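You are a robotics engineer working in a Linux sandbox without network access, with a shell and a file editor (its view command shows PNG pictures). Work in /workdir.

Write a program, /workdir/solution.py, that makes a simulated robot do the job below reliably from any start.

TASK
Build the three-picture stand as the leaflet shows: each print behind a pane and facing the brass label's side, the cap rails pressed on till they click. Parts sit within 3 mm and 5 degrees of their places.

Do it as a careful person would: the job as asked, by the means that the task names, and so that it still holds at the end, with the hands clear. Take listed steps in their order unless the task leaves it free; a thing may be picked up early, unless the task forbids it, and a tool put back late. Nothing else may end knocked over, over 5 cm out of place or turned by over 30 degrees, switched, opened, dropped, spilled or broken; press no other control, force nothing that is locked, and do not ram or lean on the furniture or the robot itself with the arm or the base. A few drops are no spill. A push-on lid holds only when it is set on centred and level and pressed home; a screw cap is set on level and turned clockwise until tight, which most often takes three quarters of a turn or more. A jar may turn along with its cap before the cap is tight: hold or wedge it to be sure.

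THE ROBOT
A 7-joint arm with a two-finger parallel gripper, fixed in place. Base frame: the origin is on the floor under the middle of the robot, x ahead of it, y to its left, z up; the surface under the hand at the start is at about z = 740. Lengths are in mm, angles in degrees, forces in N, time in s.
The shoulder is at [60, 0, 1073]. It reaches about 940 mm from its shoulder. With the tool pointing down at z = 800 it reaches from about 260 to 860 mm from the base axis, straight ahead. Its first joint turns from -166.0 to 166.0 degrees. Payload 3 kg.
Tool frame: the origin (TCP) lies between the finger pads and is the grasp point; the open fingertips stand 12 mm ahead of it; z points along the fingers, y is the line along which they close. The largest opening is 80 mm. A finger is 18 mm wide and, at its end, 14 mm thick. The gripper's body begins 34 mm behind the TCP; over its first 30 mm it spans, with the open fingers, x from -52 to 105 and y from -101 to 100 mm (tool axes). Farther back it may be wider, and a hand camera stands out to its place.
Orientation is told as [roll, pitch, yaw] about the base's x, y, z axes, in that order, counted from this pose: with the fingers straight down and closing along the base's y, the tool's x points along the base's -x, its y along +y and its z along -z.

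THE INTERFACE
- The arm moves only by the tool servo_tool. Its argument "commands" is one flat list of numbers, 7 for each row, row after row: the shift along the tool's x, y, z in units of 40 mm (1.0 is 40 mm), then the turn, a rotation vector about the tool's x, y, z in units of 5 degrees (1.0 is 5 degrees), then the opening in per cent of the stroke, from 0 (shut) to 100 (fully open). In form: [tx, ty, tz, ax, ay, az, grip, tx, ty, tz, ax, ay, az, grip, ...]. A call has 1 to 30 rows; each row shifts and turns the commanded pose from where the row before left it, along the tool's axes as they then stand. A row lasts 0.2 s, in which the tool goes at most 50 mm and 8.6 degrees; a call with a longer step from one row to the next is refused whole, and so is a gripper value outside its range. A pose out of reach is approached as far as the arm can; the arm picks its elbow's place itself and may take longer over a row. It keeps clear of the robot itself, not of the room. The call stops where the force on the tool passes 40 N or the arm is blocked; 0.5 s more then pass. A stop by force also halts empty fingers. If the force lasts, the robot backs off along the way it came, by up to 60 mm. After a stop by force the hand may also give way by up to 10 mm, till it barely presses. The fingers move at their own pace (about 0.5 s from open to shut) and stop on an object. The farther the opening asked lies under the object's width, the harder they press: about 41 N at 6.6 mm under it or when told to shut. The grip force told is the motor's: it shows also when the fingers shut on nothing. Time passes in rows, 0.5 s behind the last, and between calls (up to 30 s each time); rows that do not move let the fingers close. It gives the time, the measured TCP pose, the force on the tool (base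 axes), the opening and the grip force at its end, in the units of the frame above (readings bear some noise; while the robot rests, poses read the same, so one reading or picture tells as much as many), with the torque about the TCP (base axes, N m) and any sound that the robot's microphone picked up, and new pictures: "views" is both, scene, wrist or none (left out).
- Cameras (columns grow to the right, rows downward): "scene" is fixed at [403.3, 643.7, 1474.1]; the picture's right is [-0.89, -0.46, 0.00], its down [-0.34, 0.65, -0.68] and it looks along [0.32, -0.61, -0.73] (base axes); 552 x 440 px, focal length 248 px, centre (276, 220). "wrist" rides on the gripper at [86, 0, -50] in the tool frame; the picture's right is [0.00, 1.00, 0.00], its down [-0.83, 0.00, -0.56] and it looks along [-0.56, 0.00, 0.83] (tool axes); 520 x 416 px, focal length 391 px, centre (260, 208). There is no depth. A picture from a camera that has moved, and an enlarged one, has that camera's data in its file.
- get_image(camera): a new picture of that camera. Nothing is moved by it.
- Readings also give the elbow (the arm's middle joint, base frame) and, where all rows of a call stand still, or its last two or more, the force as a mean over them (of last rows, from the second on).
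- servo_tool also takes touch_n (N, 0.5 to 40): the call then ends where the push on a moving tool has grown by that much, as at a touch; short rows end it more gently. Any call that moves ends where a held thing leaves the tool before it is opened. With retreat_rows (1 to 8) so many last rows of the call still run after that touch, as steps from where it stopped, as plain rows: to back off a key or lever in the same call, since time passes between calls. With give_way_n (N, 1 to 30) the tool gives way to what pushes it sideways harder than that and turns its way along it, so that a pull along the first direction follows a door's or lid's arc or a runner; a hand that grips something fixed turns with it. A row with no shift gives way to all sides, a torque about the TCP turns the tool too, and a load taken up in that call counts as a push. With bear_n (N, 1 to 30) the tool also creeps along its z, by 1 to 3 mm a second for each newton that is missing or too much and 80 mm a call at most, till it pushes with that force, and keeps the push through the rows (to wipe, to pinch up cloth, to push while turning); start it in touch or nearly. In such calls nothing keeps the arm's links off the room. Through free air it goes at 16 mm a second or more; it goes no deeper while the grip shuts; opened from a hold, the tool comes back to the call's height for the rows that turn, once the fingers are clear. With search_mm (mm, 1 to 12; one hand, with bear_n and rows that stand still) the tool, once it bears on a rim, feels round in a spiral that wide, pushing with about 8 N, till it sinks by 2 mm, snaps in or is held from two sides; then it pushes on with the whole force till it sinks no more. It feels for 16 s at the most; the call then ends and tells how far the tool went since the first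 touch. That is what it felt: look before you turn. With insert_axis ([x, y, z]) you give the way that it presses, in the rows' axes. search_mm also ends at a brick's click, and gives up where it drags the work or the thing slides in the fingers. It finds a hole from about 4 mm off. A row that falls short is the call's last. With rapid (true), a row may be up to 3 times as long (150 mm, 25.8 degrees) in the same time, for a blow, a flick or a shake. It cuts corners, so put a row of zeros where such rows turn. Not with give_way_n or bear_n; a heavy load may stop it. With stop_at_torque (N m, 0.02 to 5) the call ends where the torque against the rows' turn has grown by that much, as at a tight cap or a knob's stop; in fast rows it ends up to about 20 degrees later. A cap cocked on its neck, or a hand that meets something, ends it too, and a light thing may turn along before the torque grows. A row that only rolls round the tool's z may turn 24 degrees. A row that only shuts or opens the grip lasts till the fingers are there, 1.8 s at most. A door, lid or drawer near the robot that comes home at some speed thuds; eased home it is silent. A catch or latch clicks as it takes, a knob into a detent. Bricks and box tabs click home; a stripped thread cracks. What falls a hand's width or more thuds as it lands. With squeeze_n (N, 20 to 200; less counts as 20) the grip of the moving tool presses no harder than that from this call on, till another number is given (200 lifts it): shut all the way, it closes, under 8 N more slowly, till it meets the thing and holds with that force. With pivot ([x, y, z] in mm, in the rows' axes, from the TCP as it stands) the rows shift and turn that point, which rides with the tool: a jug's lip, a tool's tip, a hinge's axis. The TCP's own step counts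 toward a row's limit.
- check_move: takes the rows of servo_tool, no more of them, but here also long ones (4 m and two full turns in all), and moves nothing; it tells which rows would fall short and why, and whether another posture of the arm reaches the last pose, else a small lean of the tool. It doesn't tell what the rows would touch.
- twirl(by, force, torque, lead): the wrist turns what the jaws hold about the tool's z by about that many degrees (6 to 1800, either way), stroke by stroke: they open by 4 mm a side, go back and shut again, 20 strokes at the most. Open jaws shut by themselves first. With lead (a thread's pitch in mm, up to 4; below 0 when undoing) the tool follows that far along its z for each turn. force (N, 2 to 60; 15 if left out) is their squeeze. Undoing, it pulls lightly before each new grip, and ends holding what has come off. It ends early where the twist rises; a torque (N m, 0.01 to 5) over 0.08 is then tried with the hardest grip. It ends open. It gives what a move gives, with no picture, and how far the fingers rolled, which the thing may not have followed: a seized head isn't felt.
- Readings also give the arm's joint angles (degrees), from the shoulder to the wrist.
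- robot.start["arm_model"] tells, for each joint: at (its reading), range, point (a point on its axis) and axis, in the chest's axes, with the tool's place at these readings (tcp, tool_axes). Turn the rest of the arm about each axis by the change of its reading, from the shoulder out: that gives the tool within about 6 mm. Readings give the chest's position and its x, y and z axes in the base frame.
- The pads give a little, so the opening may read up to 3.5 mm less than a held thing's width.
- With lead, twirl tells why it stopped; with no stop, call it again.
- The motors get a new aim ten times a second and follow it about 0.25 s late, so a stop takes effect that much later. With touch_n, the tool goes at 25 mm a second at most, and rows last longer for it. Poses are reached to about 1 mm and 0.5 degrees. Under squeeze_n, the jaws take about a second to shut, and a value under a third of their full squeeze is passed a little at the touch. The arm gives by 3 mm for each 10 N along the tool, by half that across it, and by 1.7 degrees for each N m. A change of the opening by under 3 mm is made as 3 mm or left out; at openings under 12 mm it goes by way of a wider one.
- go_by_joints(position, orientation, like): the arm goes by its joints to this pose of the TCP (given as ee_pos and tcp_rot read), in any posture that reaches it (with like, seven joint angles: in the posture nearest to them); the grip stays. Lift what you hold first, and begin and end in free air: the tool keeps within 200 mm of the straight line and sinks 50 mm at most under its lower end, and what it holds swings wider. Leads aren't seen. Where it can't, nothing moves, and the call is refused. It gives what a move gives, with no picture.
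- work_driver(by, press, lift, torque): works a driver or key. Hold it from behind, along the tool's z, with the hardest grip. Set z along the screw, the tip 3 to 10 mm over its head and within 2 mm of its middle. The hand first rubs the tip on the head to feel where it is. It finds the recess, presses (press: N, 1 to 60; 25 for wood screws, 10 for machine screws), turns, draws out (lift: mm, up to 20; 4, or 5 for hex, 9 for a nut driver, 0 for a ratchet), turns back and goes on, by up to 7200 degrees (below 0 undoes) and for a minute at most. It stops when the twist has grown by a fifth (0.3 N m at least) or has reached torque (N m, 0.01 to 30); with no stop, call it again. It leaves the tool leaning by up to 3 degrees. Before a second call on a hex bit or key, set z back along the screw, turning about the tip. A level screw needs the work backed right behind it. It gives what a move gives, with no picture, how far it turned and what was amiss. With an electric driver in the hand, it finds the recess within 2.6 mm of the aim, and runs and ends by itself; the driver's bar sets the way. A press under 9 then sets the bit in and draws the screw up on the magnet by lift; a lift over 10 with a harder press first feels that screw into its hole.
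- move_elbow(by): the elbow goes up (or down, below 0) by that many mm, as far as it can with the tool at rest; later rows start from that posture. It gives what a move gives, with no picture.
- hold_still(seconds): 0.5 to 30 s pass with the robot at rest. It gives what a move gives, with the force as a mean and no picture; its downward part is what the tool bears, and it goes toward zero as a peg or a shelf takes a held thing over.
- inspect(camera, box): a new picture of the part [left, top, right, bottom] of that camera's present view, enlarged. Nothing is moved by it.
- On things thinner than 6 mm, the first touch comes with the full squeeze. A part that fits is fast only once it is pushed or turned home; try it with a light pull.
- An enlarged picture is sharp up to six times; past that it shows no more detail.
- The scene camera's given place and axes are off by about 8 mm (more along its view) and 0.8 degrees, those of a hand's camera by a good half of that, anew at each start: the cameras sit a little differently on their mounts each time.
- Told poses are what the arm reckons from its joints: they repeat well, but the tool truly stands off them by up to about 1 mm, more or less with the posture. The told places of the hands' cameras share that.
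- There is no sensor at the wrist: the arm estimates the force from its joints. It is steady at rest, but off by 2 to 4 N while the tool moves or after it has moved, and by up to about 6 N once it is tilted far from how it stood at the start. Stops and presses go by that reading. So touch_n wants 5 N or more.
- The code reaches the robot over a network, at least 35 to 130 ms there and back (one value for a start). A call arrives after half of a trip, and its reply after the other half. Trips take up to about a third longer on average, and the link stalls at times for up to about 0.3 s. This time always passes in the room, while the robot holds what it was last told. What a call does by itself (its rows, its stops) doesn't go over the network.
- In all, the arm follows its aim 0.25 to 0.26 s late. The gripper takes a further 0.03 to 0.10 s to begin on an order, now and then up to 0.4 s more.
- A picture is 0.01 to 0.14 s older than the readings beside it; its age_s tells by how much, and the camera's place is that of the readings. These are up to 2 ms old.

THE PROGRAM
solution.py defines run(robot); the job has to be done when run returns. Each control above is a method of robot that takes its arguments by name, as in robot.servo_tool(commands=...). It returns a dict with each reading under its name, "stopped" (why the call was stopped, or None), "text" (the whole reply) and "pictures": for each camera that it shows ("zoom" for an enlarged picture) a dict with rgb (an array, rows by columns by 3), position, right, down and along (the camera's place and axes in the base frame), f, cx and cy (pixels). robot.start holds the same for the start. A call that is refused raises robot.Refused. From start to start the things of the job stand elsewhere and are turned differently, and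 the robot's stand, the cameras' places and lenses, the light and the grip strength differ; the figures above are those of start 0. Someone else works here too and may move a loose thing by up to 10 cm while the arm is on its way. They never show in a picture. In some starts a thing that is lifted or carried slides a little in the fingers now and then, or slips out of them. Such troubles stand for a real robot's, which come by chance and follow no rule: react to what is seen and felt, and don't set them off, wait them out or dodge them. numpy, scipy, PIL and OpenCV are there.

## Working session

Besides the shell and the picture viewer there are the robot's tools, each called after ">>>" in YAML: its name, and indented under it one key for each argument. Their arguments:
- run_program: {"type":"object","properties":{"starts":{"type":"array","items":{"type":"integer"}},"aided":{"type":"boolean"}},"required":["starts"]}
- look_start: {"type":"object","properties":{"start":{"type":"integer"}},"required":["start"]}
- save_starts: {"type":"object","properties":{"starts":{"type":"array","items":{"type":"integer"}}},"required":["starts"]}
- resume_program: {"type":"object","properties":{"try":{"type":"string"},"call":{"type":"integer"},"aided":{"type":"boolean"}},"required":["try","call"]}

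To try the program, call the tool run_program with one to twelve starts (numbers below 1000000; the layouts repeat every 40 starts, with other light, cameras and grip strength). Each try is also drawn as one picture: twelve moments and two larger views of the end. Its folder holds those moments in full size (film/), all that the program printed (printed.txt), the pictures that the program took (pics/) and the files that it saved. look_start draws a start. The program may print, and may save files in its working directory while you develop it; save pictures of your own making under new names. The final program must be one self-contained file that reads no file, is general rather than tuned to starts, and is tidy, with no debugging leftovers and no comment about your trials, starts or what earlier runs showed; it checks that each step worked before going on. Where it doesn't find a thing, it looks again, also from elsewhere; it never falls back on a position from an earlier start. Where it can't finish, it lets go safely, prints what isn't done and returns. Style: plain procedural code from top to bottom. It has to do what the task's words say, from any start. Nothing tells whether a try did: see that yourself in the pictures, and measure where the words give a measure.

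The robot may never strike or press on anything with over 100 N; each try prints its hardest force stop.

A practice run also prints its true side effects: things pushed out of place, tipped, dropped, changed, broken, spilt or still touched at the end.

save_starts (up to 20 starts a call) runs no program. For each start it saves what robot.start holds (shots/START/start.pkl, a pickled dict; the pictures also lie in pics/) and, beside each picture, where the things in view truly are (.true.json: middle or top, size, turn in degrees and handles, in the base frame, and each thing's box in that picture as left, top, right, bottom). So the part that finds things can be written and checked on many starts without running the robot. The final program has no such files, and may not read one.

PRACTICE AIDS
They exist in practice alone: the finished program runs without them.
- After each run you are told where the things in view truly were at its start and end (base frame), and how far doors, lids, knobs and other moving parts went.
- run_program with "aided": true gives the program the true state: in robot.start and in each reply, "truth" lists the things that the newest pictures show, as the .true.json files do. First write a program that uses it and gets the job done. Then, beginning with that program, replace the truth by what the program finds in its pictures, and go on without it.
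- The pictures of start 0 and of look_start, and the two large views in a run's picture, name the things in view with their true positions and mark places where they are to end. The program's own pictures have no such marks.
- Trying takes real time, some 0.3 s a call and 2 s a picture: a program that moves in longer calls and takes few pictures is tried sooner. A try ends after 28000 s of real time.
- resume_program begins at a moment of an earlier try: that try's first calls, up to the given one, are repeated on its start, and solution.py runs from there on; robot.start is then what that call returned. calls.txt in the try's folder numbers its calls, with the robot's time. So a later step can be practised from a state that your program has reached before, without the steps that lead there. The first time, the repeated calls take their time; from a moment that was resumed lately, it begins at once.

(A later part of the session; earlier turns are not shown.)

```bash
cd /workdir; cat build.sh; ls; ls runs | tail -10; cat runs/039_start26/log.txt | head -150
```

```text
#!/bin/sh
cd /workdir
cat src/a_base.py src/b_find.py src/c_job.py > final.py
if [ "$1" = final ]; then cp final.py solution.py; else cat final.py dev/hooks.py "$@" > solution.py; fi
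python3 -m py_compile solution.py && wc -l final.py
__pycache__
build.sh
dev
final.py
good_v2.py
lay.py
lay2.py
pics
runs
shots
solution.py
src
src_v1
start0
033_start38
033_start39
033_start46
033_start56
034_start26
035_start26
036_start26
037_start26
038_start26
039_start26
[334 #4]    match_edges [-121.8 -145.2    0.     0.     0.     5. ] -> ([-125.7 -144.7    0.     0.     0.     3.9], 0.73) d001 truth cap rail [-125.5 -144.6    7.3    4.     0. ]
[334 #4]    match_edges [-268. -166.    0.    0.    0.    0.] -> ([-276.2 -165.     0.     0.     0.    -0.4], 0.29) d001 truth cap rail [-125.5 -144.6    7.3    4.     0. ]
[334 #4]    match_edges [-267.5  -54.4    0.     0.     0.   -10. ] -> ([-257.3  -55.     0.     0.     0.    -3.1], 0.26) d001 truth cap rail [-125.5 -144.6    7.3    4.     0. ]
[334 #4]    match_edges [-376.  -58.    0.    0.    0.    0.] -> ([-379.   -59.5    0.     0.     0.     4.7], 0.33) d001 truth cap rail [-125.5 -144.6    7.3    4.     0. ]
[334 #4]    match_edges [-258.   56.    0.    0.    0.    0.] -> ([-258.    60.8    0.     0.     0.     2. ], 0.25) d001 truth red flower print [-101.4    2.4   83.3   -0.     0. ]
[334 #4]    match_edges [-376.    56.1    0.     0.     0.   -10. ] -> ([-370.4   53.1    0.     0.     0.    -7.7], 0.20) d001 truth grooved gilt frame [-102.1    0.3   75.3   -0.     0. ]
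[334 #4]    match_edges [-190.3    7.     0.     0.     0.   -75. ] -> ([-183.8    8.5    0.     0.     0.   -83.6], 0.33) d001 truth grooved gilt frame [-102.1    0.3   75.3   -0.     0. ]
[342 #9]    take cap rail [-125.7 -144.7   14.    -0.     0.     3.8] -> True tool [-125.7 -144.6   39.3   -0.    -0.2    3.8] F [ 1.3 -1.6 -3.6] w 17.5
[355 #16]    match_edges [ 127.2 -145.5    0.     0.     0.     5. ] -> ([ 124.6 -144.9    0.     0.     0.     2.2], 0.72) d002 truth cap rail [ 124.8 -144.7    7.3    2.     0. ]
[355 #16]    match_edges [   0. -144.    0.    0.    0.    0.] -> ([  -0.6 -145.     0.     0.     0.    -2.7], 0.72) d002 truth cap rail [  -0.3 -145.4    7.3   -3.     0. ]
[355 #16]    match_edges [-116.9   86.5    0.     0.     0.    -5. ] -> ([-110.7   92.2    0.     0.     0.    -0.4], 0.20) d002 truth grooved gilt frame [-102.1    0.3   75.3   -0.     0. ]
[355 #16]    match_edges [ -92. -214.    0.    0.    0.    0.] -> ([-102.1 -220.6    0.     0.     0.    -2.4], 0.31) d002 truth cap rail [  -0.3 -145.4    7.3   -3.     0. ]
[355 #16]    match_edges [-63.7  57.6   0.    0.    0.  -30. ] -> ([-56.9  60.    0.    0.    0.  -27.6], 0.46) d002 truth grooved gilt frame [-102.1    0.3   75.3   -0.     0. ]
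[364 #22]    take cap rail [ 124.6 -144.9   14.    -0.     0.     2.2] -> True tool [ 124.7 -144.5   38.7   -0.    -0.2    2.2] F [ 1.  -2.7 -1.6] w 17.5
[378 #29]    match_edges [   3.4 -144.8    0.     0.     0.    -5. ] -> ([  -0.5 -145.3    0.     0.     0.    -2.7], 0.72) d003 truth cap rail [  -0.3 -145.4    7.3   -3.     0. ]
[378 #29]    match_edges [-266. -166.    0.    0.    0.    0.] -> ([-260.1 -165.3    0.     0.     0.    -0.8], 0.39) d003 truth cap rail [-319.9 -109.9    7.3   -0.     0. ]
[378 #29]    match_edges [-271.1   51.9    0.     0.     0.   -10. ] -> ([-264.5   45.6    0.     0.     0.   -18.6], 0.21) d003 truth cap rail [-319.9 -109.9    7.3   -0.     0. ]
[378 #29]    match_edges [-305.3   65.6    0.     0.     0.   -40. ] -> ([-314.1   64.1    0.     0.     0.   -33.2], 0.20) d003 truth cap rail [-319.9 -109.9    7.3   -0.     0. ]
[378 #29]    match_edges [-220. -214.    0.    0.    0.    0.] -> ([-230.1 -219.4    0.     0.     0.     0. ], 0.29) d003 truth cap rail [-319.9 -109.9    7.3   -0.     0. ]
[378 #29]    match_edges [-291.4 -111.8    0.     0.     0.     5. ] -> ([-301.7 -109.2    0.     0.     0.    -1.4], 0.33) d003 truth cap rail [-319.9 -109.9    7.3   -0.     0. ]
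[388 #36]    take cap rail [  -0.5 -145.3   14.    -0.     0.    -2.7] -> True tool [  -0.5 -145.5   38.4    0.2   -0.1   -2.6] F [-0.5 -1.2 -0.5] w 17.5
[409 #47]    match_edges [-264. -164.    0.    0.    0.    0.] -> ([-258.6 -165.3    0.     0.     0.    -1.7], 0.41) d004 truth cap rail [-319.9 -109.9    7.3   -0.     0. ]
[409 #47]    match_edges [-264.  -60.    0.    0.    0.    0.] -> ([-270.8  -63.5    0.     0.     0.    -2.2], 0.35) d004 truth cap rail [-319.9 -109.9    7.3   -0.     0. ]
[409 #47]    match_edges [-260.2   67.9    0.     0.     0.   -45. ] -> ([-258.6   76.     0.     0.     0.   -42.7], 0.14) d004 truth red flower print [-101.4    2.4   83.3   -0.     0. ]
[409 #47]    match_edges [-289.4 -111.6    0.     0.     0.     5. ] -> ([-299.4 -108.9    0.     0.     0.    -1.2], 0.34) d004 truth cap rail [-319.9 -109.9    7.3   -0.     0. ]
[412 #50]    match_edges [-267.5  -54.4    0.     0.     0.   -10. ] -> ([-276.9  -51.8    0.     0.     0.    -4.5], 0.30) d005 truth cap rail [-319.9    0.4    7.3   -0.     0. ]
[412 #50]    match_edges [-266. -164.    0.    0.    0.    0.] -> ([-255.9 -164.7    0.     0.     0.    -0.2], 0.39) d005 truth cap rail [-319.9 -109.9    7.3   -0.     0. ]
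[412 #50]    match_edges [-376.    57.3    0.     0.     0.   -15. ] -> ([-382.7   57.9    0.     0.     0.   -21.3], 0.28) d005 truth cap rail [-319.9    0.4    7.3   -0.     0. ]
[412 #50]    match_edges [-258.   56.    0.    0.    0.    0.] -> ([-256.3   59.9    0.     0.     0.     1.7], 0.27) d005 truth cap rail [-319.9    0.4    7.3   -0.     0. ]
[412 #50]    match_edges [-377.7 -163.7    0.     0.     0.    -5. ] -> ([-367.6 -164.7    0.     0.     0.     0.5], 0.35) d005 truth cap rail [-319.9 -109.9    7.3   -0.     0. ]
[412 #50]    match_edges [-374.4  -57.6    0.     0.     0.    -5. ] -> ([-366.8  -50.2    0.     0.     0.   -12.7], 0.29) d005 truth cap rail [-319.9    0.4    7.3   -0.     0. ]
[412 #50]    match_edges [-190.3    7.     0.     0.     0.   -75. ] -> ([-188.7   11.8    0.     0.     0.   -83.6], 0.31) d005 truth grooved gilt frame [-102.1    0.3   75.3   -0.     0. ]
[416 #53]    match_edges [130. -70.   0.   0.   0.   0.] -> ([126.3 -65.3   0.    0.    0.    0.2], 0.67) d006 truth cap rail [126.2 -65.5   7.3  -0.    0. ]
[416 #53]    match_edges [-118.9   86.7    0.     0.     0.    -5. ] -> ([-113.2   92.2    0.     0.     0.    -1.3], 0.20) d006 truth grooved gilt frame [-102.1    0.3   75.3   -0.     0. ]
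[416 #53]    match_edges [-62.   56.6   0.    0.    0.  -30. ] -> ([-59.7  60.7   0.    0.    0.  -27.4], 0.47) d006 truth grooved gilt frame [-102.1    0.3   75.3   -0.     0. ]
[429 #59]    push_clear [126.3 -65.3   0.    0.    0.    0.2] () -> None tool [116.2 -68.   51.8   0.2  12.3 -89.9] F [-0.1 -0.6 -0.2] w 0.0
[433 #62]    match_edges [-265.8  -55.     0.     0.     0.    -5. ] -> ([-259.2  -52.9    0.     0.     0.    -4.2], 0.32) d007 truth cap rail [-319.9    0.4    7.3   -0.     0. ]
[433 #62]    match_edges [-303.1    0.4    0.     0.     0.    -5. ] -> ([-313.3   -0.5    0.     0.     0.    -0.6], 0.27) d007 truth cap rail [-319.9    0.4    7.3   -0.     0. ]
[433 #62]    match_edges [-271.1   51.9    0.     0.     0.   -10. ] -> ([-270.8   57.1    0.     0.     0.   -15.8], 0.20) d007 truth cap rail [-319.9    0.4    7.3   -0.     0. ]
[433 #62]    match_edges [-300.9   64.5    0.     0.     0.   -40. ] -> ([-303.4   60.2    0.     0.     0.   -33.3], 0.19) d007 truth cap rail [-319.9    0.4    7.3   -0.     0. ]
[437 #65]    match_edges [-317.1   -1.6    0.     0.     0.     5. ] -> ([-320.     0.4    0.     0.     0.     0.3], 0.59) d008 truth cap rail [-319.9    0.4    7.3   -0.     0. ]
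[437 #65]    match_edges [-267.5  -54.4    0.     0.     0.   -10. ] -> ([-272.8  -52.9    0.     0.     0.    -1.4], 0.25) d008 truth cap rail [-319.9    0.4    7.3   -0.     0. ]
[437 #65]    match_edges [-378.6  -55.2    0.     0.     0.     5. ] -> ([-371.7  -61.4    0.     0.     0.     4.5], 0.30) d008 truth cap rail [-319.9 -109.9    7.3   -0.     0. ]
[437 #65]    match_edges [-264.6 -165.7    0.     0.     0.     5. ] -> ([-274.8 -164.7    0.     0.     0.     0.2], 0.26) d008 truth cap rail [-319.9 -109.9    7.3   -0.     0. ]
[437 #65]    match_edges [-258.   56.    0.    0.    0.    0.] -> ([-257.5   51.8    0.     0.     0.    -8.6], 0.34) d008 truth cap rail [-319.9    0.4    7.3   -0.     0. ]
[437 #65]    match_edges [-376.    56.1    0.     0.     0.   -10. ] -> ([-381.5   57.5    0.     0.     0.    -8.3], 0.20) d008 truth cap rail [-319.9    0.4    7.3   -0.     0. ]
[437 #65]    match_edges [-190.3    7.     0.     0.     0.   -75. ] -> ([-183.4    8.4    0.     0.     0.   -82.7], 0.32) d008 truth grooved gilt frame [-102.1    0.3   75.3   -0.     0. ]
[447 #71]    take cap rail [-320.     0.4   14.    -0.     0.     0.3] -> True tool [-320.3    0.3   39.5   -0.    -0.2    0.1] F [ 0.4 -0.3 -1.5] w 17.5
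[447 #72]       !! ['stopped in row 8: the force on the tool passed its limit at 56 N (the readings are from af']
[453 #76]       !! ['stopped in row 5: the force on the tool passed its limit at 46 N (the readings are from af']
[464 #82]    match_edges [-269.4 -166.2    0.     0.     0.    20. ] -> ([-273.7 -163.7    0.     0.     0.    23. ], 0.25) d009 truth cap rail [-319.9 -109.9    7.3   -0.     0. ]
[467 #85]    match_edges [-137.   -74.3    0.     0.     0.    -5. ] -> ([-139.3  -75.     0.     0.     0.    -2.1], 0.52) d010 truth cap rail [-138.2  -73.9    9.3   -5.    90. ]
[467 #85]    match_edges [-266.7 -168.9    0.     0.     0.    10. ] -> ([-277.  -169.     0.     0.     0.     7.3], 0.20) d010 truth cap rail [-319.9 -109.9    7.3   -0.     0. ]
[467 #86]       !! ['stopped in row 16: the force on the tool passed its limit at 53 N (the readings are from a']
[492 #93]    push_clear [-139.3  -75.     0.     0.     0.    -2.1] () -> None tool [ 38.6 -74.4  50.1  -0.2  11.8 -89.9] F [ 0.2 -0.9 -0.7] w 0.0
[496 #96]    match_edges [-263.5  -51.2    0.     0.     0.    -5. ] -> ([-257.4  -50.6    0.     0.     0.   -10.5], 0.23) d011 truth cap rail [-319.9 -109.9    7.3   -0.     0. ]
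[496 #96]    match_edges [ 80. -70.   0.   0.   0.   0.] -> ([ 86.2 -64.1   0.    0.    0.    0.5], 0.52) d011 truth cap rail [ 87.4 -66.2   9.3   2.   90. ]
[496 #96]    match_edges [-267.5   49.2    0.     0.     0.   -10. ] -> ([-266.9   55.6    0.     0.     0.   -15.8], 0.21) d011 truth cap rail [-319.9 -109.9    7.3   -0.     0. ]
[496 #96]    match_edges [-302.5   65.8    0.     0.     0.   -40. ] -> ([-305.8   59.9    0.     0.     0.   -32.9], 0.19) d011 truth cap rail [-319.9 -109.9    7.3   -0.     0. ]
[508 #103]    push_clear [ 86.2 -64.1   0.    0.    0.    0.5] () -> None tool [ 38.6 -67.8  50.7  -0.3  11.8 -89.7] F [-2.2 -0.4 -0.7] w 0.0
[513 #106]    match_edges [-263.6  -53.2    0.     0.     0.    -5. ] -> ([-260.6  -52.8    0.     0.     0.    -3.4], 0.26) d012 truth cap rail [-319.9 -109.9    7.3   -0.     0. ]
[513 #106]    match_edges [ 78. -70.   0.   0.   0.   0.] -> ([ 81.6 -67.7   0.    0.    0.   -2.5], 0.50) d012 truth cap rail [ 83.8 -69.7   9.3  -2.   90. ]
[513 #106]    match_edges [-267.5   49.2    0.     0.     0.   -10. ] -> ([-261.    49.6    0.     0.     0.   -11.7], 0.20) d012 truth red flower print [-100.     2.4   83.3   -0.     0. ]
[513 #106]    match_edges [-302.5   65.8    0.     0.     0.   -40. ] -> ([-307.4   60.8    0.     0.     0.   -33.6], 0.21) d012 truth cap rail [-319.9 -109.9    7.3   -0.     0. ]
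[524 #112]    push_clear [ 81.6 -67.7   0.    0.    0.   -2.5] () -> None tool [ 38.8 -67.3  51.1  -0.3  12.  -90. ] F [-0.8 -1.6 -0.7] w 0.0
[529 #115]    match_edges [-263.6  -53.2    0.     0.     0.    -5. ] -> ([-258.6  -51.7    0.     0.     0.   -11.2], 0.27) d013 truth cap rail [-319.2 -109.2    7.3   -0.     0. ]
[529 #115]    match_edges [ 82. -70.   0.   0.   0.   0.] -> ([ 87.6 -65.6   0.    0.    0.   -1.3], 0.49) d013 truth cap rail [ 88.8 -67.6   9.3  -0.   90. ]
[529 #115]    match_edges [-269.5   49.5    0.     0.     0.   -10. ] -> ([-266.9   54.5    0.     0.     0.   -15.7], 0.22) d013 truth cap rail [-319.2 -109.2    7.3   -0.     0. ]
[529 #115]    match_edges [-300.9   64.5    0.     0.     0.   -40. ] -> ([-304.9   57.1    0.     0.     0.   -36. ], 0.21) d013 truth cap rail [-319.2 -109.2    7.3   -0.     0. ]
[539 #119]    push_clear [ 87.6 -65.6   0.    0.    0.   -1.3] () -> None tool [ 38.7 -66.5  51.1  -0.2  11.8 -89.8] F [-1.1 -0.4 -0.5] w 0.0
[543 #122]    match_edges [-265.6  -53.1    0.     0.     0.    -5. ] -> ([-258.6  -51.2    0.     0.     0.   -10. ], 0.27) d014 truth cap rail [-319.2 -109.2    7.3   -0.     0. ]
[543 #122]    match_edges [-305.3   65.6    0.     0.     0.   -40. ] -> ([-309.9   61.5    0.     0.     0.   -33.2], 0.21) d014 truth cap rail [-319.2 -109.2    7.3   -0.     0. ]
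[543 #122]    match_edges [-269.5   49.5    0.     0.     0.   -10. ] -> ([-267.5   55.     0.     0.     0.   -16.1], 0.21) d014 truth cap rail [-319.2 -109.2    7.3   -0.     0. ]
[543 #122]    match_edges [ 78.8 -63.1   0.    0.    0.   -5. ] -> ([ 84.  -61.2   0.    0.    0.   -3.6], 0.51) d014 truth cap rail [ 86.7 -62.7   9.3  -3.   90. ]
[554 #127]    push_clear [ 84.  -61.2   0.    0.    0.   -3.6] () -> None tool [ 39.5 -59.5  51.3  -0.1  11.7 -89.9] F [-0.6 -0.5  0. ] w 0.0
[558 #130]    match_edges [-263.5  -51.2    0.     0.     0.    -5. ] -> ([-274.2  -57.7    0.     0.     0.    -6. ], 0.30) d015 truth cap rail [-319.2 -109.2    7.3   -0.     0. ]
[558 #130]    match_edges [-302.5   65.8    0.     0.     0.   -40. ] -> ([-307.    61.9    0.     0.     0.   -33. ], 0.20) d015 truth cap rail [-319.2 -109.2    7.3   -0.     0. ]
[558 #130]    match_edges [-267.5   49.2    0.     0.     0.   -10. ] -> ([-266.1   55.7    0.     0.     0.   -16.2], 0.23) d015 truth cap rail [-319.2 -109.2    7.3   -0.     0. ]
[562 #133]    match_edges [-267.5  -54.4    0.     0.     0.   -10. ] -> ([-272.4  -53.6    0.     0.     0.    -3. ], 0.25) d016 truth cap rail [-319.2 -109.2    7.3   -0.     0. ]
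[562 #133]    match_edges [-266. -164.    0.    0.    0.    0.] -> ([-274.9 -165.2    0.     0.     0.     0.8], 0.29) d016 truth cap rail [-319.2 -109.2    7.3   -0.     0. ]
[562 #133]    match_edges [-378.  -56.    0.    0.    0.    0.] -> ([-378.   -50.3    0.     0.     0.     5.5], 0.35) d016 truth cap rail [-319.2 -109.2    7.3   -0.     0. ]
[562 #133]    match_edges [-256.   56.    0.    0.    0.    0.] -> ([-256.    60.8    0.     0.     0.     1.3], 0.26) d016 truth red flower print [-99.3   1.7  83.3  -0.    0. ]
[562 #133]    match_edges [-374.    55.8    0.     0.     0.   -10. ] -> ([-368.9   53.7    0.     0.     0.    -7.5], 0.21) d016 truth cap rail [-319.2 -109.2    7.3   -0.     0. ]
[562 #133]    match_edges [-190.3    7.     0.     0.     0.   -75. ] -> ([-185.6   10.9    0.     0.     0.   -83.6], 0.32) d016 truth grooved gilt frame [-100.    -0.4   75.3   -0.     0. ]
[566 #136]    match_edges [193.9 -63.3   0.    0.    0.   10. ] -> ([188.7 -57.    0.    0.    0.    4.6], 0.44) d017 truth cap rail [188.5 -62.7   7.3  -2.    0. ]
[566 #136]    match_edges [-97.2  82.1   0.    0.    0.  -10. ] -> ([-105.7   86.8    0.     0.     0.   -14.3], 0.28) d017 truth red flower print [-99.3   1.7  83.3  -0.    0. ]
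[566 #136]    match_edges [224.8 -57.3   0.    0.    0.   30. ] -> ([225.1 -57.7   0.    0.    0.   34.5], 0.04) d017 truth cap rail [188.5 -62.7   7.3  -2.    0. ]
[566 #136]    match_edges [ -2.6  80.    0.    0.    0.  -35. ] -> ([  8.1  80.2   0.    0.    0.  -35.5], 0.16) d017 truth blue flower print [ 6.8  1.7 89.3 -0.   9. ]
[571 #139]    match_edges [-265.5   54.1    0.     0.     0.   -20. ] -> ([-257.2   52.7    0.     0.     0.   -15.7], 0.21) d018 truth grooved gilt frame [-100.    -0.4   75.3   -0.     0. ]
[571 #139]    match_edges [196.6 -66.9   0.    0.    0.   10. ] -> ([189.  -66.9   0.    0.    0.    2.2], 0.38) d018 truth cap rail [188.5 -62.7   7.3  -2.    0. ]
[575 #142]    match_edges [-316.9 -110.8    0.     0.     0.    -5. ] -> ([-319.2 -109.2    0.     0.     0.    -0.1], 0.64) d019 truth cap rail [-319.2 -109.2    7.3   -0.     0. ]
[575 #142]    match_edges [-382.4 -164.6    0.     0.     0.    15. ] -> ([-388.6 -171.2    0.     0.     0.     9.8], 0.23) d019 truth cap rail [-319.2 -109.2    7.3   -0.     0. ]
[575 #142]    match_edges [-380.1  -53.1    0.     0.     0.    -5. ] -> ([-374.5  -57.1    0.     0.     0.    -5.3], 0.23) d019 truth cap rail [-319.2 -109.2    7.3   -0.     0. ]
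[575 #142]    match_edges [-265.2 -162.9    0.     0.     0.   -15. ] -> ([-273.9 -168.8    0.     0.     0.    -8.2], 0.15) d019 truth cap rail [-319.2 -109.2    7.3   -0.     0. ]
[575 #142]    match_edges [-265.6  -53.1    0.     0.     0.    -5. ] -> ([-269.9  -58.5    0.     0.     0.     0.6], 0.17) d019 truth cap rail [-319.2 -109.2    7.3   -0.     0. ]
[575 #142]    match_edges [-228.3   99.1    0.     0.     0.   -10. ] -> ([-236.7  108.     0.     0.     0.   -18.6], 0.13) d019 truth red flower print [-99.3   1.7  83.3  -0.    0. ]
[575 #142]    match_edges [-197.7   99.8    0.     0.     0.   -10. ] -> ([-196.   108.3    0.     0.     0.   -15.3], 0.03) d019 truth red flower print [-99.3   1.7  83.3  -0.    0. ]
[587 #149]    take cap rail [-319.2 -109.2   14.    -0.     0.    -0.2] -> True tool [-319.4 -109.5   39.    -0.1    0.3   -0. ] F [-0.1  0.1 -1.9] w 17.5
[609 #160]    match_edges [-264. -166.    0.    0.    0.    0.] -> ([-260.1 -165.2    0.     0.     0.    -0.4], 0.43) d020 truth acrylic pane [-99.3  -2.5  83.3  -0.    0. ]
[609 #160]    match_edges [-268.1  -58.9    0.     0.     0.    -5. ] -> ([-273.8  -63.2    0.     0.     0.    -2. ], 0.36) d020 truth acrylic pane [-99.3  -2.5  83.3  -0.    0. ]
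[609 #160]    match_edges [-26. -60.   0.   0.   0.   0.] -> ([-22.6 -57.1   0.    0.    0.    1. ], 0.67) d020 truth cap rail [-22.2 -57.    7.3   1.    0. ]
[609 #160]    match_edges [-258.8   66.5    0.     0.     0.   -45. ] -> ([-258.5   55.2    0.     0.     0.   -50.9], 0.23) d020 truth red flower print [-99.3   1.7  83.3  -0.    0. ]
[629 #173]    push_clear [-22.6 -57.1   0.    0.    0.    1. ] () -> None tool [-52.6 -61.1  51.   -0.2  12.1 -90. ] F [-0.6  0.2 -0.6] w 0.0
[634 #176]    match_edges [-267.6  -52.9    0.     0.     0.    -5. ] -> ([-260.9  -53.8    0.     0.     0.    -4.4], 0.33) d021 truth grooved gilt frame [-100.    -0.4   75.3   -0.     0. ]
[634 #176]    match_edges [-305.3   65.6    0.     0.     0.   -40. ] -> ([-308.3   60.4    0.     0.     0.   -33.3], 0.21) d021 truth grooved gilt frame [-100.    -0.4   75.3   -0.     0. ]
[634 #176]    match_edges [-269.5   49.5    0.     0.     0.   -10. ] -> ([-268.6   55.     0.     0.     0.   -16. ], 0.22) d021 truth grooved gilt frame [-100.    -0.4   75.3   -0.     0. ]
[638 #179]    match_edges [-265.8  -55.     0.     0.     0.    -5. ] -> ([-256.2  -52.     0.     0.     0.     1.4], 0.32) d022 truth grooved gilt frame [-100.    -0.4   75.3   -0.     0. ]
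[638 #179]    match_edges [-266. -164.    0.    0.    0.    0.] -> ([-274.7 -165.4    0.     0.     0.     0.5], 0.26) d022 truth acrylic pane [-99.3  -2.5  83.3  -0.    0. ]
[638 #179]    match_edges [-376.6  -55.     0.     0.     0.     5. ] -> ([-377.5  -55.9    0.     0.     0.     9.8], 0.32) d022 truth grooved gilt frame [-100.    -0.4   75.3   -0.     0. ]
[638 #179]    match_edges [-254.   54.    0.    0.    0.    0.] -> ([-256.6   51.3    0.     0.     0.    -8.6], 0.33) d022 truth grooved gilt frame [-100.    -0.4   75.3   -0.     0. ]
[638 #179]    match_edges [-374.    55.8    0.     0.     0.   -10. ] -> ([-369.7   53.2    0.     0.     0.    -8.3], 0.24) d022 truth grooved gilt frame [-100.    -0.4   75.3   -0.     0. ]
[638 #179]    match_edges [-190.3    7.     0.     0.     0.   -75. ] -> ([-185.1   10.6    0.     0.     0.   -83.6], 0.29) d022 truth grooved gilt frame [-100.    -0.4   75.3   -0.     0. ]
[642 #182]    match_edges [192.  -63.6   0.    0.    0.   10. ] -> ([188.7 -57.3   0.    0.    0.    6.3], 0.40) d023 truth cap rail [189.2 -63.4   7.3  -1.    0. ]
[642 #182]    match_edges [224.8 -57.3   0.    0.    0.   30. ] -> ([230.5 -51.3   0.    0.    0.   25.7], 0.05) d023 truth cap rail [189.2 -63.4   7.3  -1.    0. ]
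[642 #182]    match_edges [ -1.2 -60.1   0.    0.    0.   -5. ] -> ([ -0.3 -57.9   0.    0.    0.   -1. ], 0.50) d023 truth cap rail [  0.4 -58.4   7.3  -1.    0. ]
[642 #182]    match_edges [-112.5   90.     0.     0.     0.   -25. ] -> ([-105.2   84.4    0.     0.     0.   -30.2], 0.39) d023 truth red flower print [-99.3   1.7  83.3  -0.    0. ]
[661 #195]    push_clear [ -0.3 -57.9   0.    0.    0.   -1. ] () -> None tool [-53.2 -60.1  51.3  -0.1  11.9 -89.7] F [-1.6 -2.  -0.4] w 0.0
[666 #198]    match_edges [-265.8  -55.     0.     0.     0.    -5. ] -> ([-260.1  -52.8    0.     0.     0.    -2.5], 0.36) d024 truth grooved gilt frame [-100.    -0.4   75.3   -0.     0. ]
[666 #198]    match_edges [-300.9   64.5    0.     0.     0.   -40. ] -> ([-308.4   61.1    0.     0.     0.   -33.3], 0.21) d024 truth grooved gilt frame [-100.    -0.4   75.3   -0.     0. ]
[666 #198]    match_edges [-267.5   49.2    0.     0.     0.   -10. ] -> ([-260.2   44.1    0.     0.     0.   -18.5], 0.25) d024 truth grooved gilt frame [-100.    -0.4   75.3   -0.     0. ]
[669 #201]    match_edges [-266.6 -165.9    0.     0.     0.     5. ] -> ([-276.8 -165.3    0.     0.     0.     1. ], 0.28) d025 truth acrylic pane [-99.3  -2.5  83.3  -0.    0. ]
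[669 #201]    match_edges [-267.5  -54.4    0.     0.     0.   -10. ] -> ([-257.1  -54.7    0.     0.     0.    -2.3], 0.30) d025 truth acrylic pane [-99.3  -2.5  83.3  -0.    0. ]
[669 #201]    match_edges [-376.  -58.    0.    0.    0.    0.] -> ([-381.   -60.9    0.     0.     0.     5.5], 0.36) d025 truth grooved gilt frame [-100.    -0.4   75.3   -0.     0. ]
[669 #201]    match_edges [-254.   54.    0.    0.    0.    0.] -> ([-257.3   51.6    0.     0.     0.    -8.6], 0.32) d025 truth grooved gilt frame [-100.    -0.4   75.3   -0.     0. ]
[669 #201]    match_edges [-376.    56.1    0.     0.     0.   -10. ] -> ([-369.5   53.1    0.     0.     0.    -8.2], 0.20) d025 truth grooved gilt frame [-100.    -0.4   75.3   -0.     0. ]
[669 #201]    match_edges [-190.3    7.     0.     0.     0.   -75. ] -> ([-185.9   10.5    0.     0.     0.   -83.6], 0.30) d025 truth grooved gilt frame [-100.    -0.4   75.3   -0.     0. ]
[674 #204]    match_edges [196.3 -64.9   0.    0.    0.   10. ] -> ([189.7 -58.5   0.    0.    0.    5.1], 0.38) d026 truth cap rail [189.2 -63.4   7.3  -1.    0. ]
[674 #204]    match_edges [-118.1  102.1    0.     0.     0.   -10. ] -> ([-112.8   96.1    0.     0.     0.    -4.8], 0.13) d026 truth red flower print [-99.3   1.7  83.3  -0.    0. ]
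[674 #204]    match_edges [-95.6  79.8   0.    0.    0.  -10. ] -> ([-99.5  81.3   0.    0.    0.  -15.7], 0.28) d026 truth red flower print [-99.3   1.7  83.3  -0.    0. ]
[674 #204]    match_edges [ -4. -60.   0.   0.   0.   0.] -> ([  0.1 -57.5   0.    0.    0.   -1.2], 0.52) d026 truth cap rail [ -0.3 -57.7   7.3  -0.    0. ]
[683 #208]    push_clear [  0.1 -57.5   0.    0.    0.   -1.2] () -> None tool [-53.1 -58.2  51.4  -0.2  11.8 -89.6] F [ 0.8 -2.1 -0.4] w 0.0
[688 #211]    match_edges [-265.8  -55.     0.     0.     0.    -5. ] -> ([-261.   -53.1    0.     0.     0.    -4.6], 0.35) d027 truth grooved gilt frame [-100.    -0.4   75.3   -0.     0. ]
[688 #211]    match_edges [-305.3   65.6    0.     0.     0.   -40. ] -> ([-312.3   63.7    0.     0.     0.   -32.9], 0.21) d027 truth grooved gilt frame [-100.    -0.4   75.3   -0.     0. ]
[688 #211]    match_edges [-269.5   49.5    0.     0.     0.   -10. ] -> ([-261.6   44.5    0.     0.     0.   -18.5], 0.27) d027 truth grooved gilt frame [-100.    -0.4   75.3   -0.     0. ]
[691 #214]    match_edges [-266.6 -165.9    0.     0.     0.     5. ] -> ([-271.7 -164.9    0.     0.     0.     0.8], 0.24) d028 truth acrylic pane [-99.3  -2.5  83.3  -0.    0. ]
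[691 #214]    match_edges [-265.8  -55.     0.     0.     0.    -5. ] -> ([-256.6  -53.     0.     0.     0.    -0.1], 0.30) d028 truth grooved gilt frame [-100.    -0.4   75.3   -0.     0. ]
[691 #214]    match_edges [-374.  -58.    0.    0.    0.    0.] -> ([-380.9  -58.8    0.     0.     0.     4.5], 0.36) d028 truth grooved gilt frame [-100.    -0.4   75.3   -0.     0. ]
[691 #214]    match_edges [-256.   56.    0.    0.    0.    0.] -> ([-257.1   56.1    0.     0.     0.    -4.5], 0.26) d028 truth red flower print [-99.3   1.7  83.3  -0.    0. ]
[691 #214]    match_edges [-374.    55.8    0.     0.     0.   -10. ] -> ([-371.7   53.7    0.     0.     0.    -8.6], 0.21) d028 truth grooved gilt frame [-100.    -0.4   75.3   -0.     0. ]
[691 #214]    match_edges [-190.3    7.     0.     0.     0.   -75. ] -> ([-195.8   10.2    0.     0.     0.   -70.4], 0.24) d028 truth grooved gilt frame [-100.    -0.4   75.3   -0.     0. ]
[696 #217]    match_edges [196.3 -64.9   0.    0.    0.   10. ] -> ([189.6 -59.4   0.    0.    0.    5.6], 0.40) d029 truth cap rail [188.5 -64.1   7.3  -0.    0. ]
[696 #217]    match_edges [-110.7   89.1    0.     0.     0.   -25. ] -> ([-105.3   84.3    0.     0.     0.   -30. ], 0.41) d029 truth red flower print [-99.3   1.7  83.3  -0.    0. ]
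[696 #217]    match_edges [  1.1 -58.1   0.    0.    0.    5. ] -> ([  0.7 -58.1   0.    0.    0.   -0.4], 0.47) d029 truth cap rail [  1.8 -58.4   7.3   1.    0. ]
[701 #220]    match_edges [-265.5   54.1    0.     0.     0.   -20. ] -> ([-255.4   52.6    0.     0.     0.   -14. ], 0.22) d030 truth grooved gilt frame [-100.    -0.4   75.3   -0.     0. ]
[701 #220]    match_edges [192.7 -67.6   0.    0.    0.   10. ] -> ([189.1 -68.7   0.    0.    0.    5.7], 0.24) d030 truth cap rail [188.5 -64.1   7.3  -0.    0. ]
[701 #220]    match_edges [221.  -57.6   0.    0.    0.   35. ] -> ([215.4 -61.3   0.    0.    0.   27.6], 0.09) d030 truth cap rail [188.5 -64.1   7.3  -0.    0. ]
[705 #223]    match_edges [-378.4 -164.8    0.     0.     0.   -10. ] -> ([-383.5 -158.3    0.     0.     0.    -6. ], 0.18) d031 truth acrylic pane [-99.3  -2.5  83.3  -0.    0. ]
[705 #223]    match_edges [-380.  -54.    0.    0.    0.    0.] -> ([-372.9  -55.8    0.     0.     0.    -1.7], 0.23) d031 truth grooved gilt frame [-100.    -0.4   75.3   -0.     0. ]
[705 #223]    match_edges [-265.7 -164.8    0.     0.     0.   -15. ] -> ([-271.2 -163.6    0.     0.     0.   -12.5], 0.14) d031 truth acrylic pane [-99.3  -2.5  83.3  -0.    0. ]
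[705 #223]    match_edges [-224.3   98.4    0.     0.     0.   -10. ] -> ([-228.8  108.     0.     0.     0.   -13.9], 0.24) d031 truth red flower print [-99.3   1.7  83.3  -0.    0. ]
```

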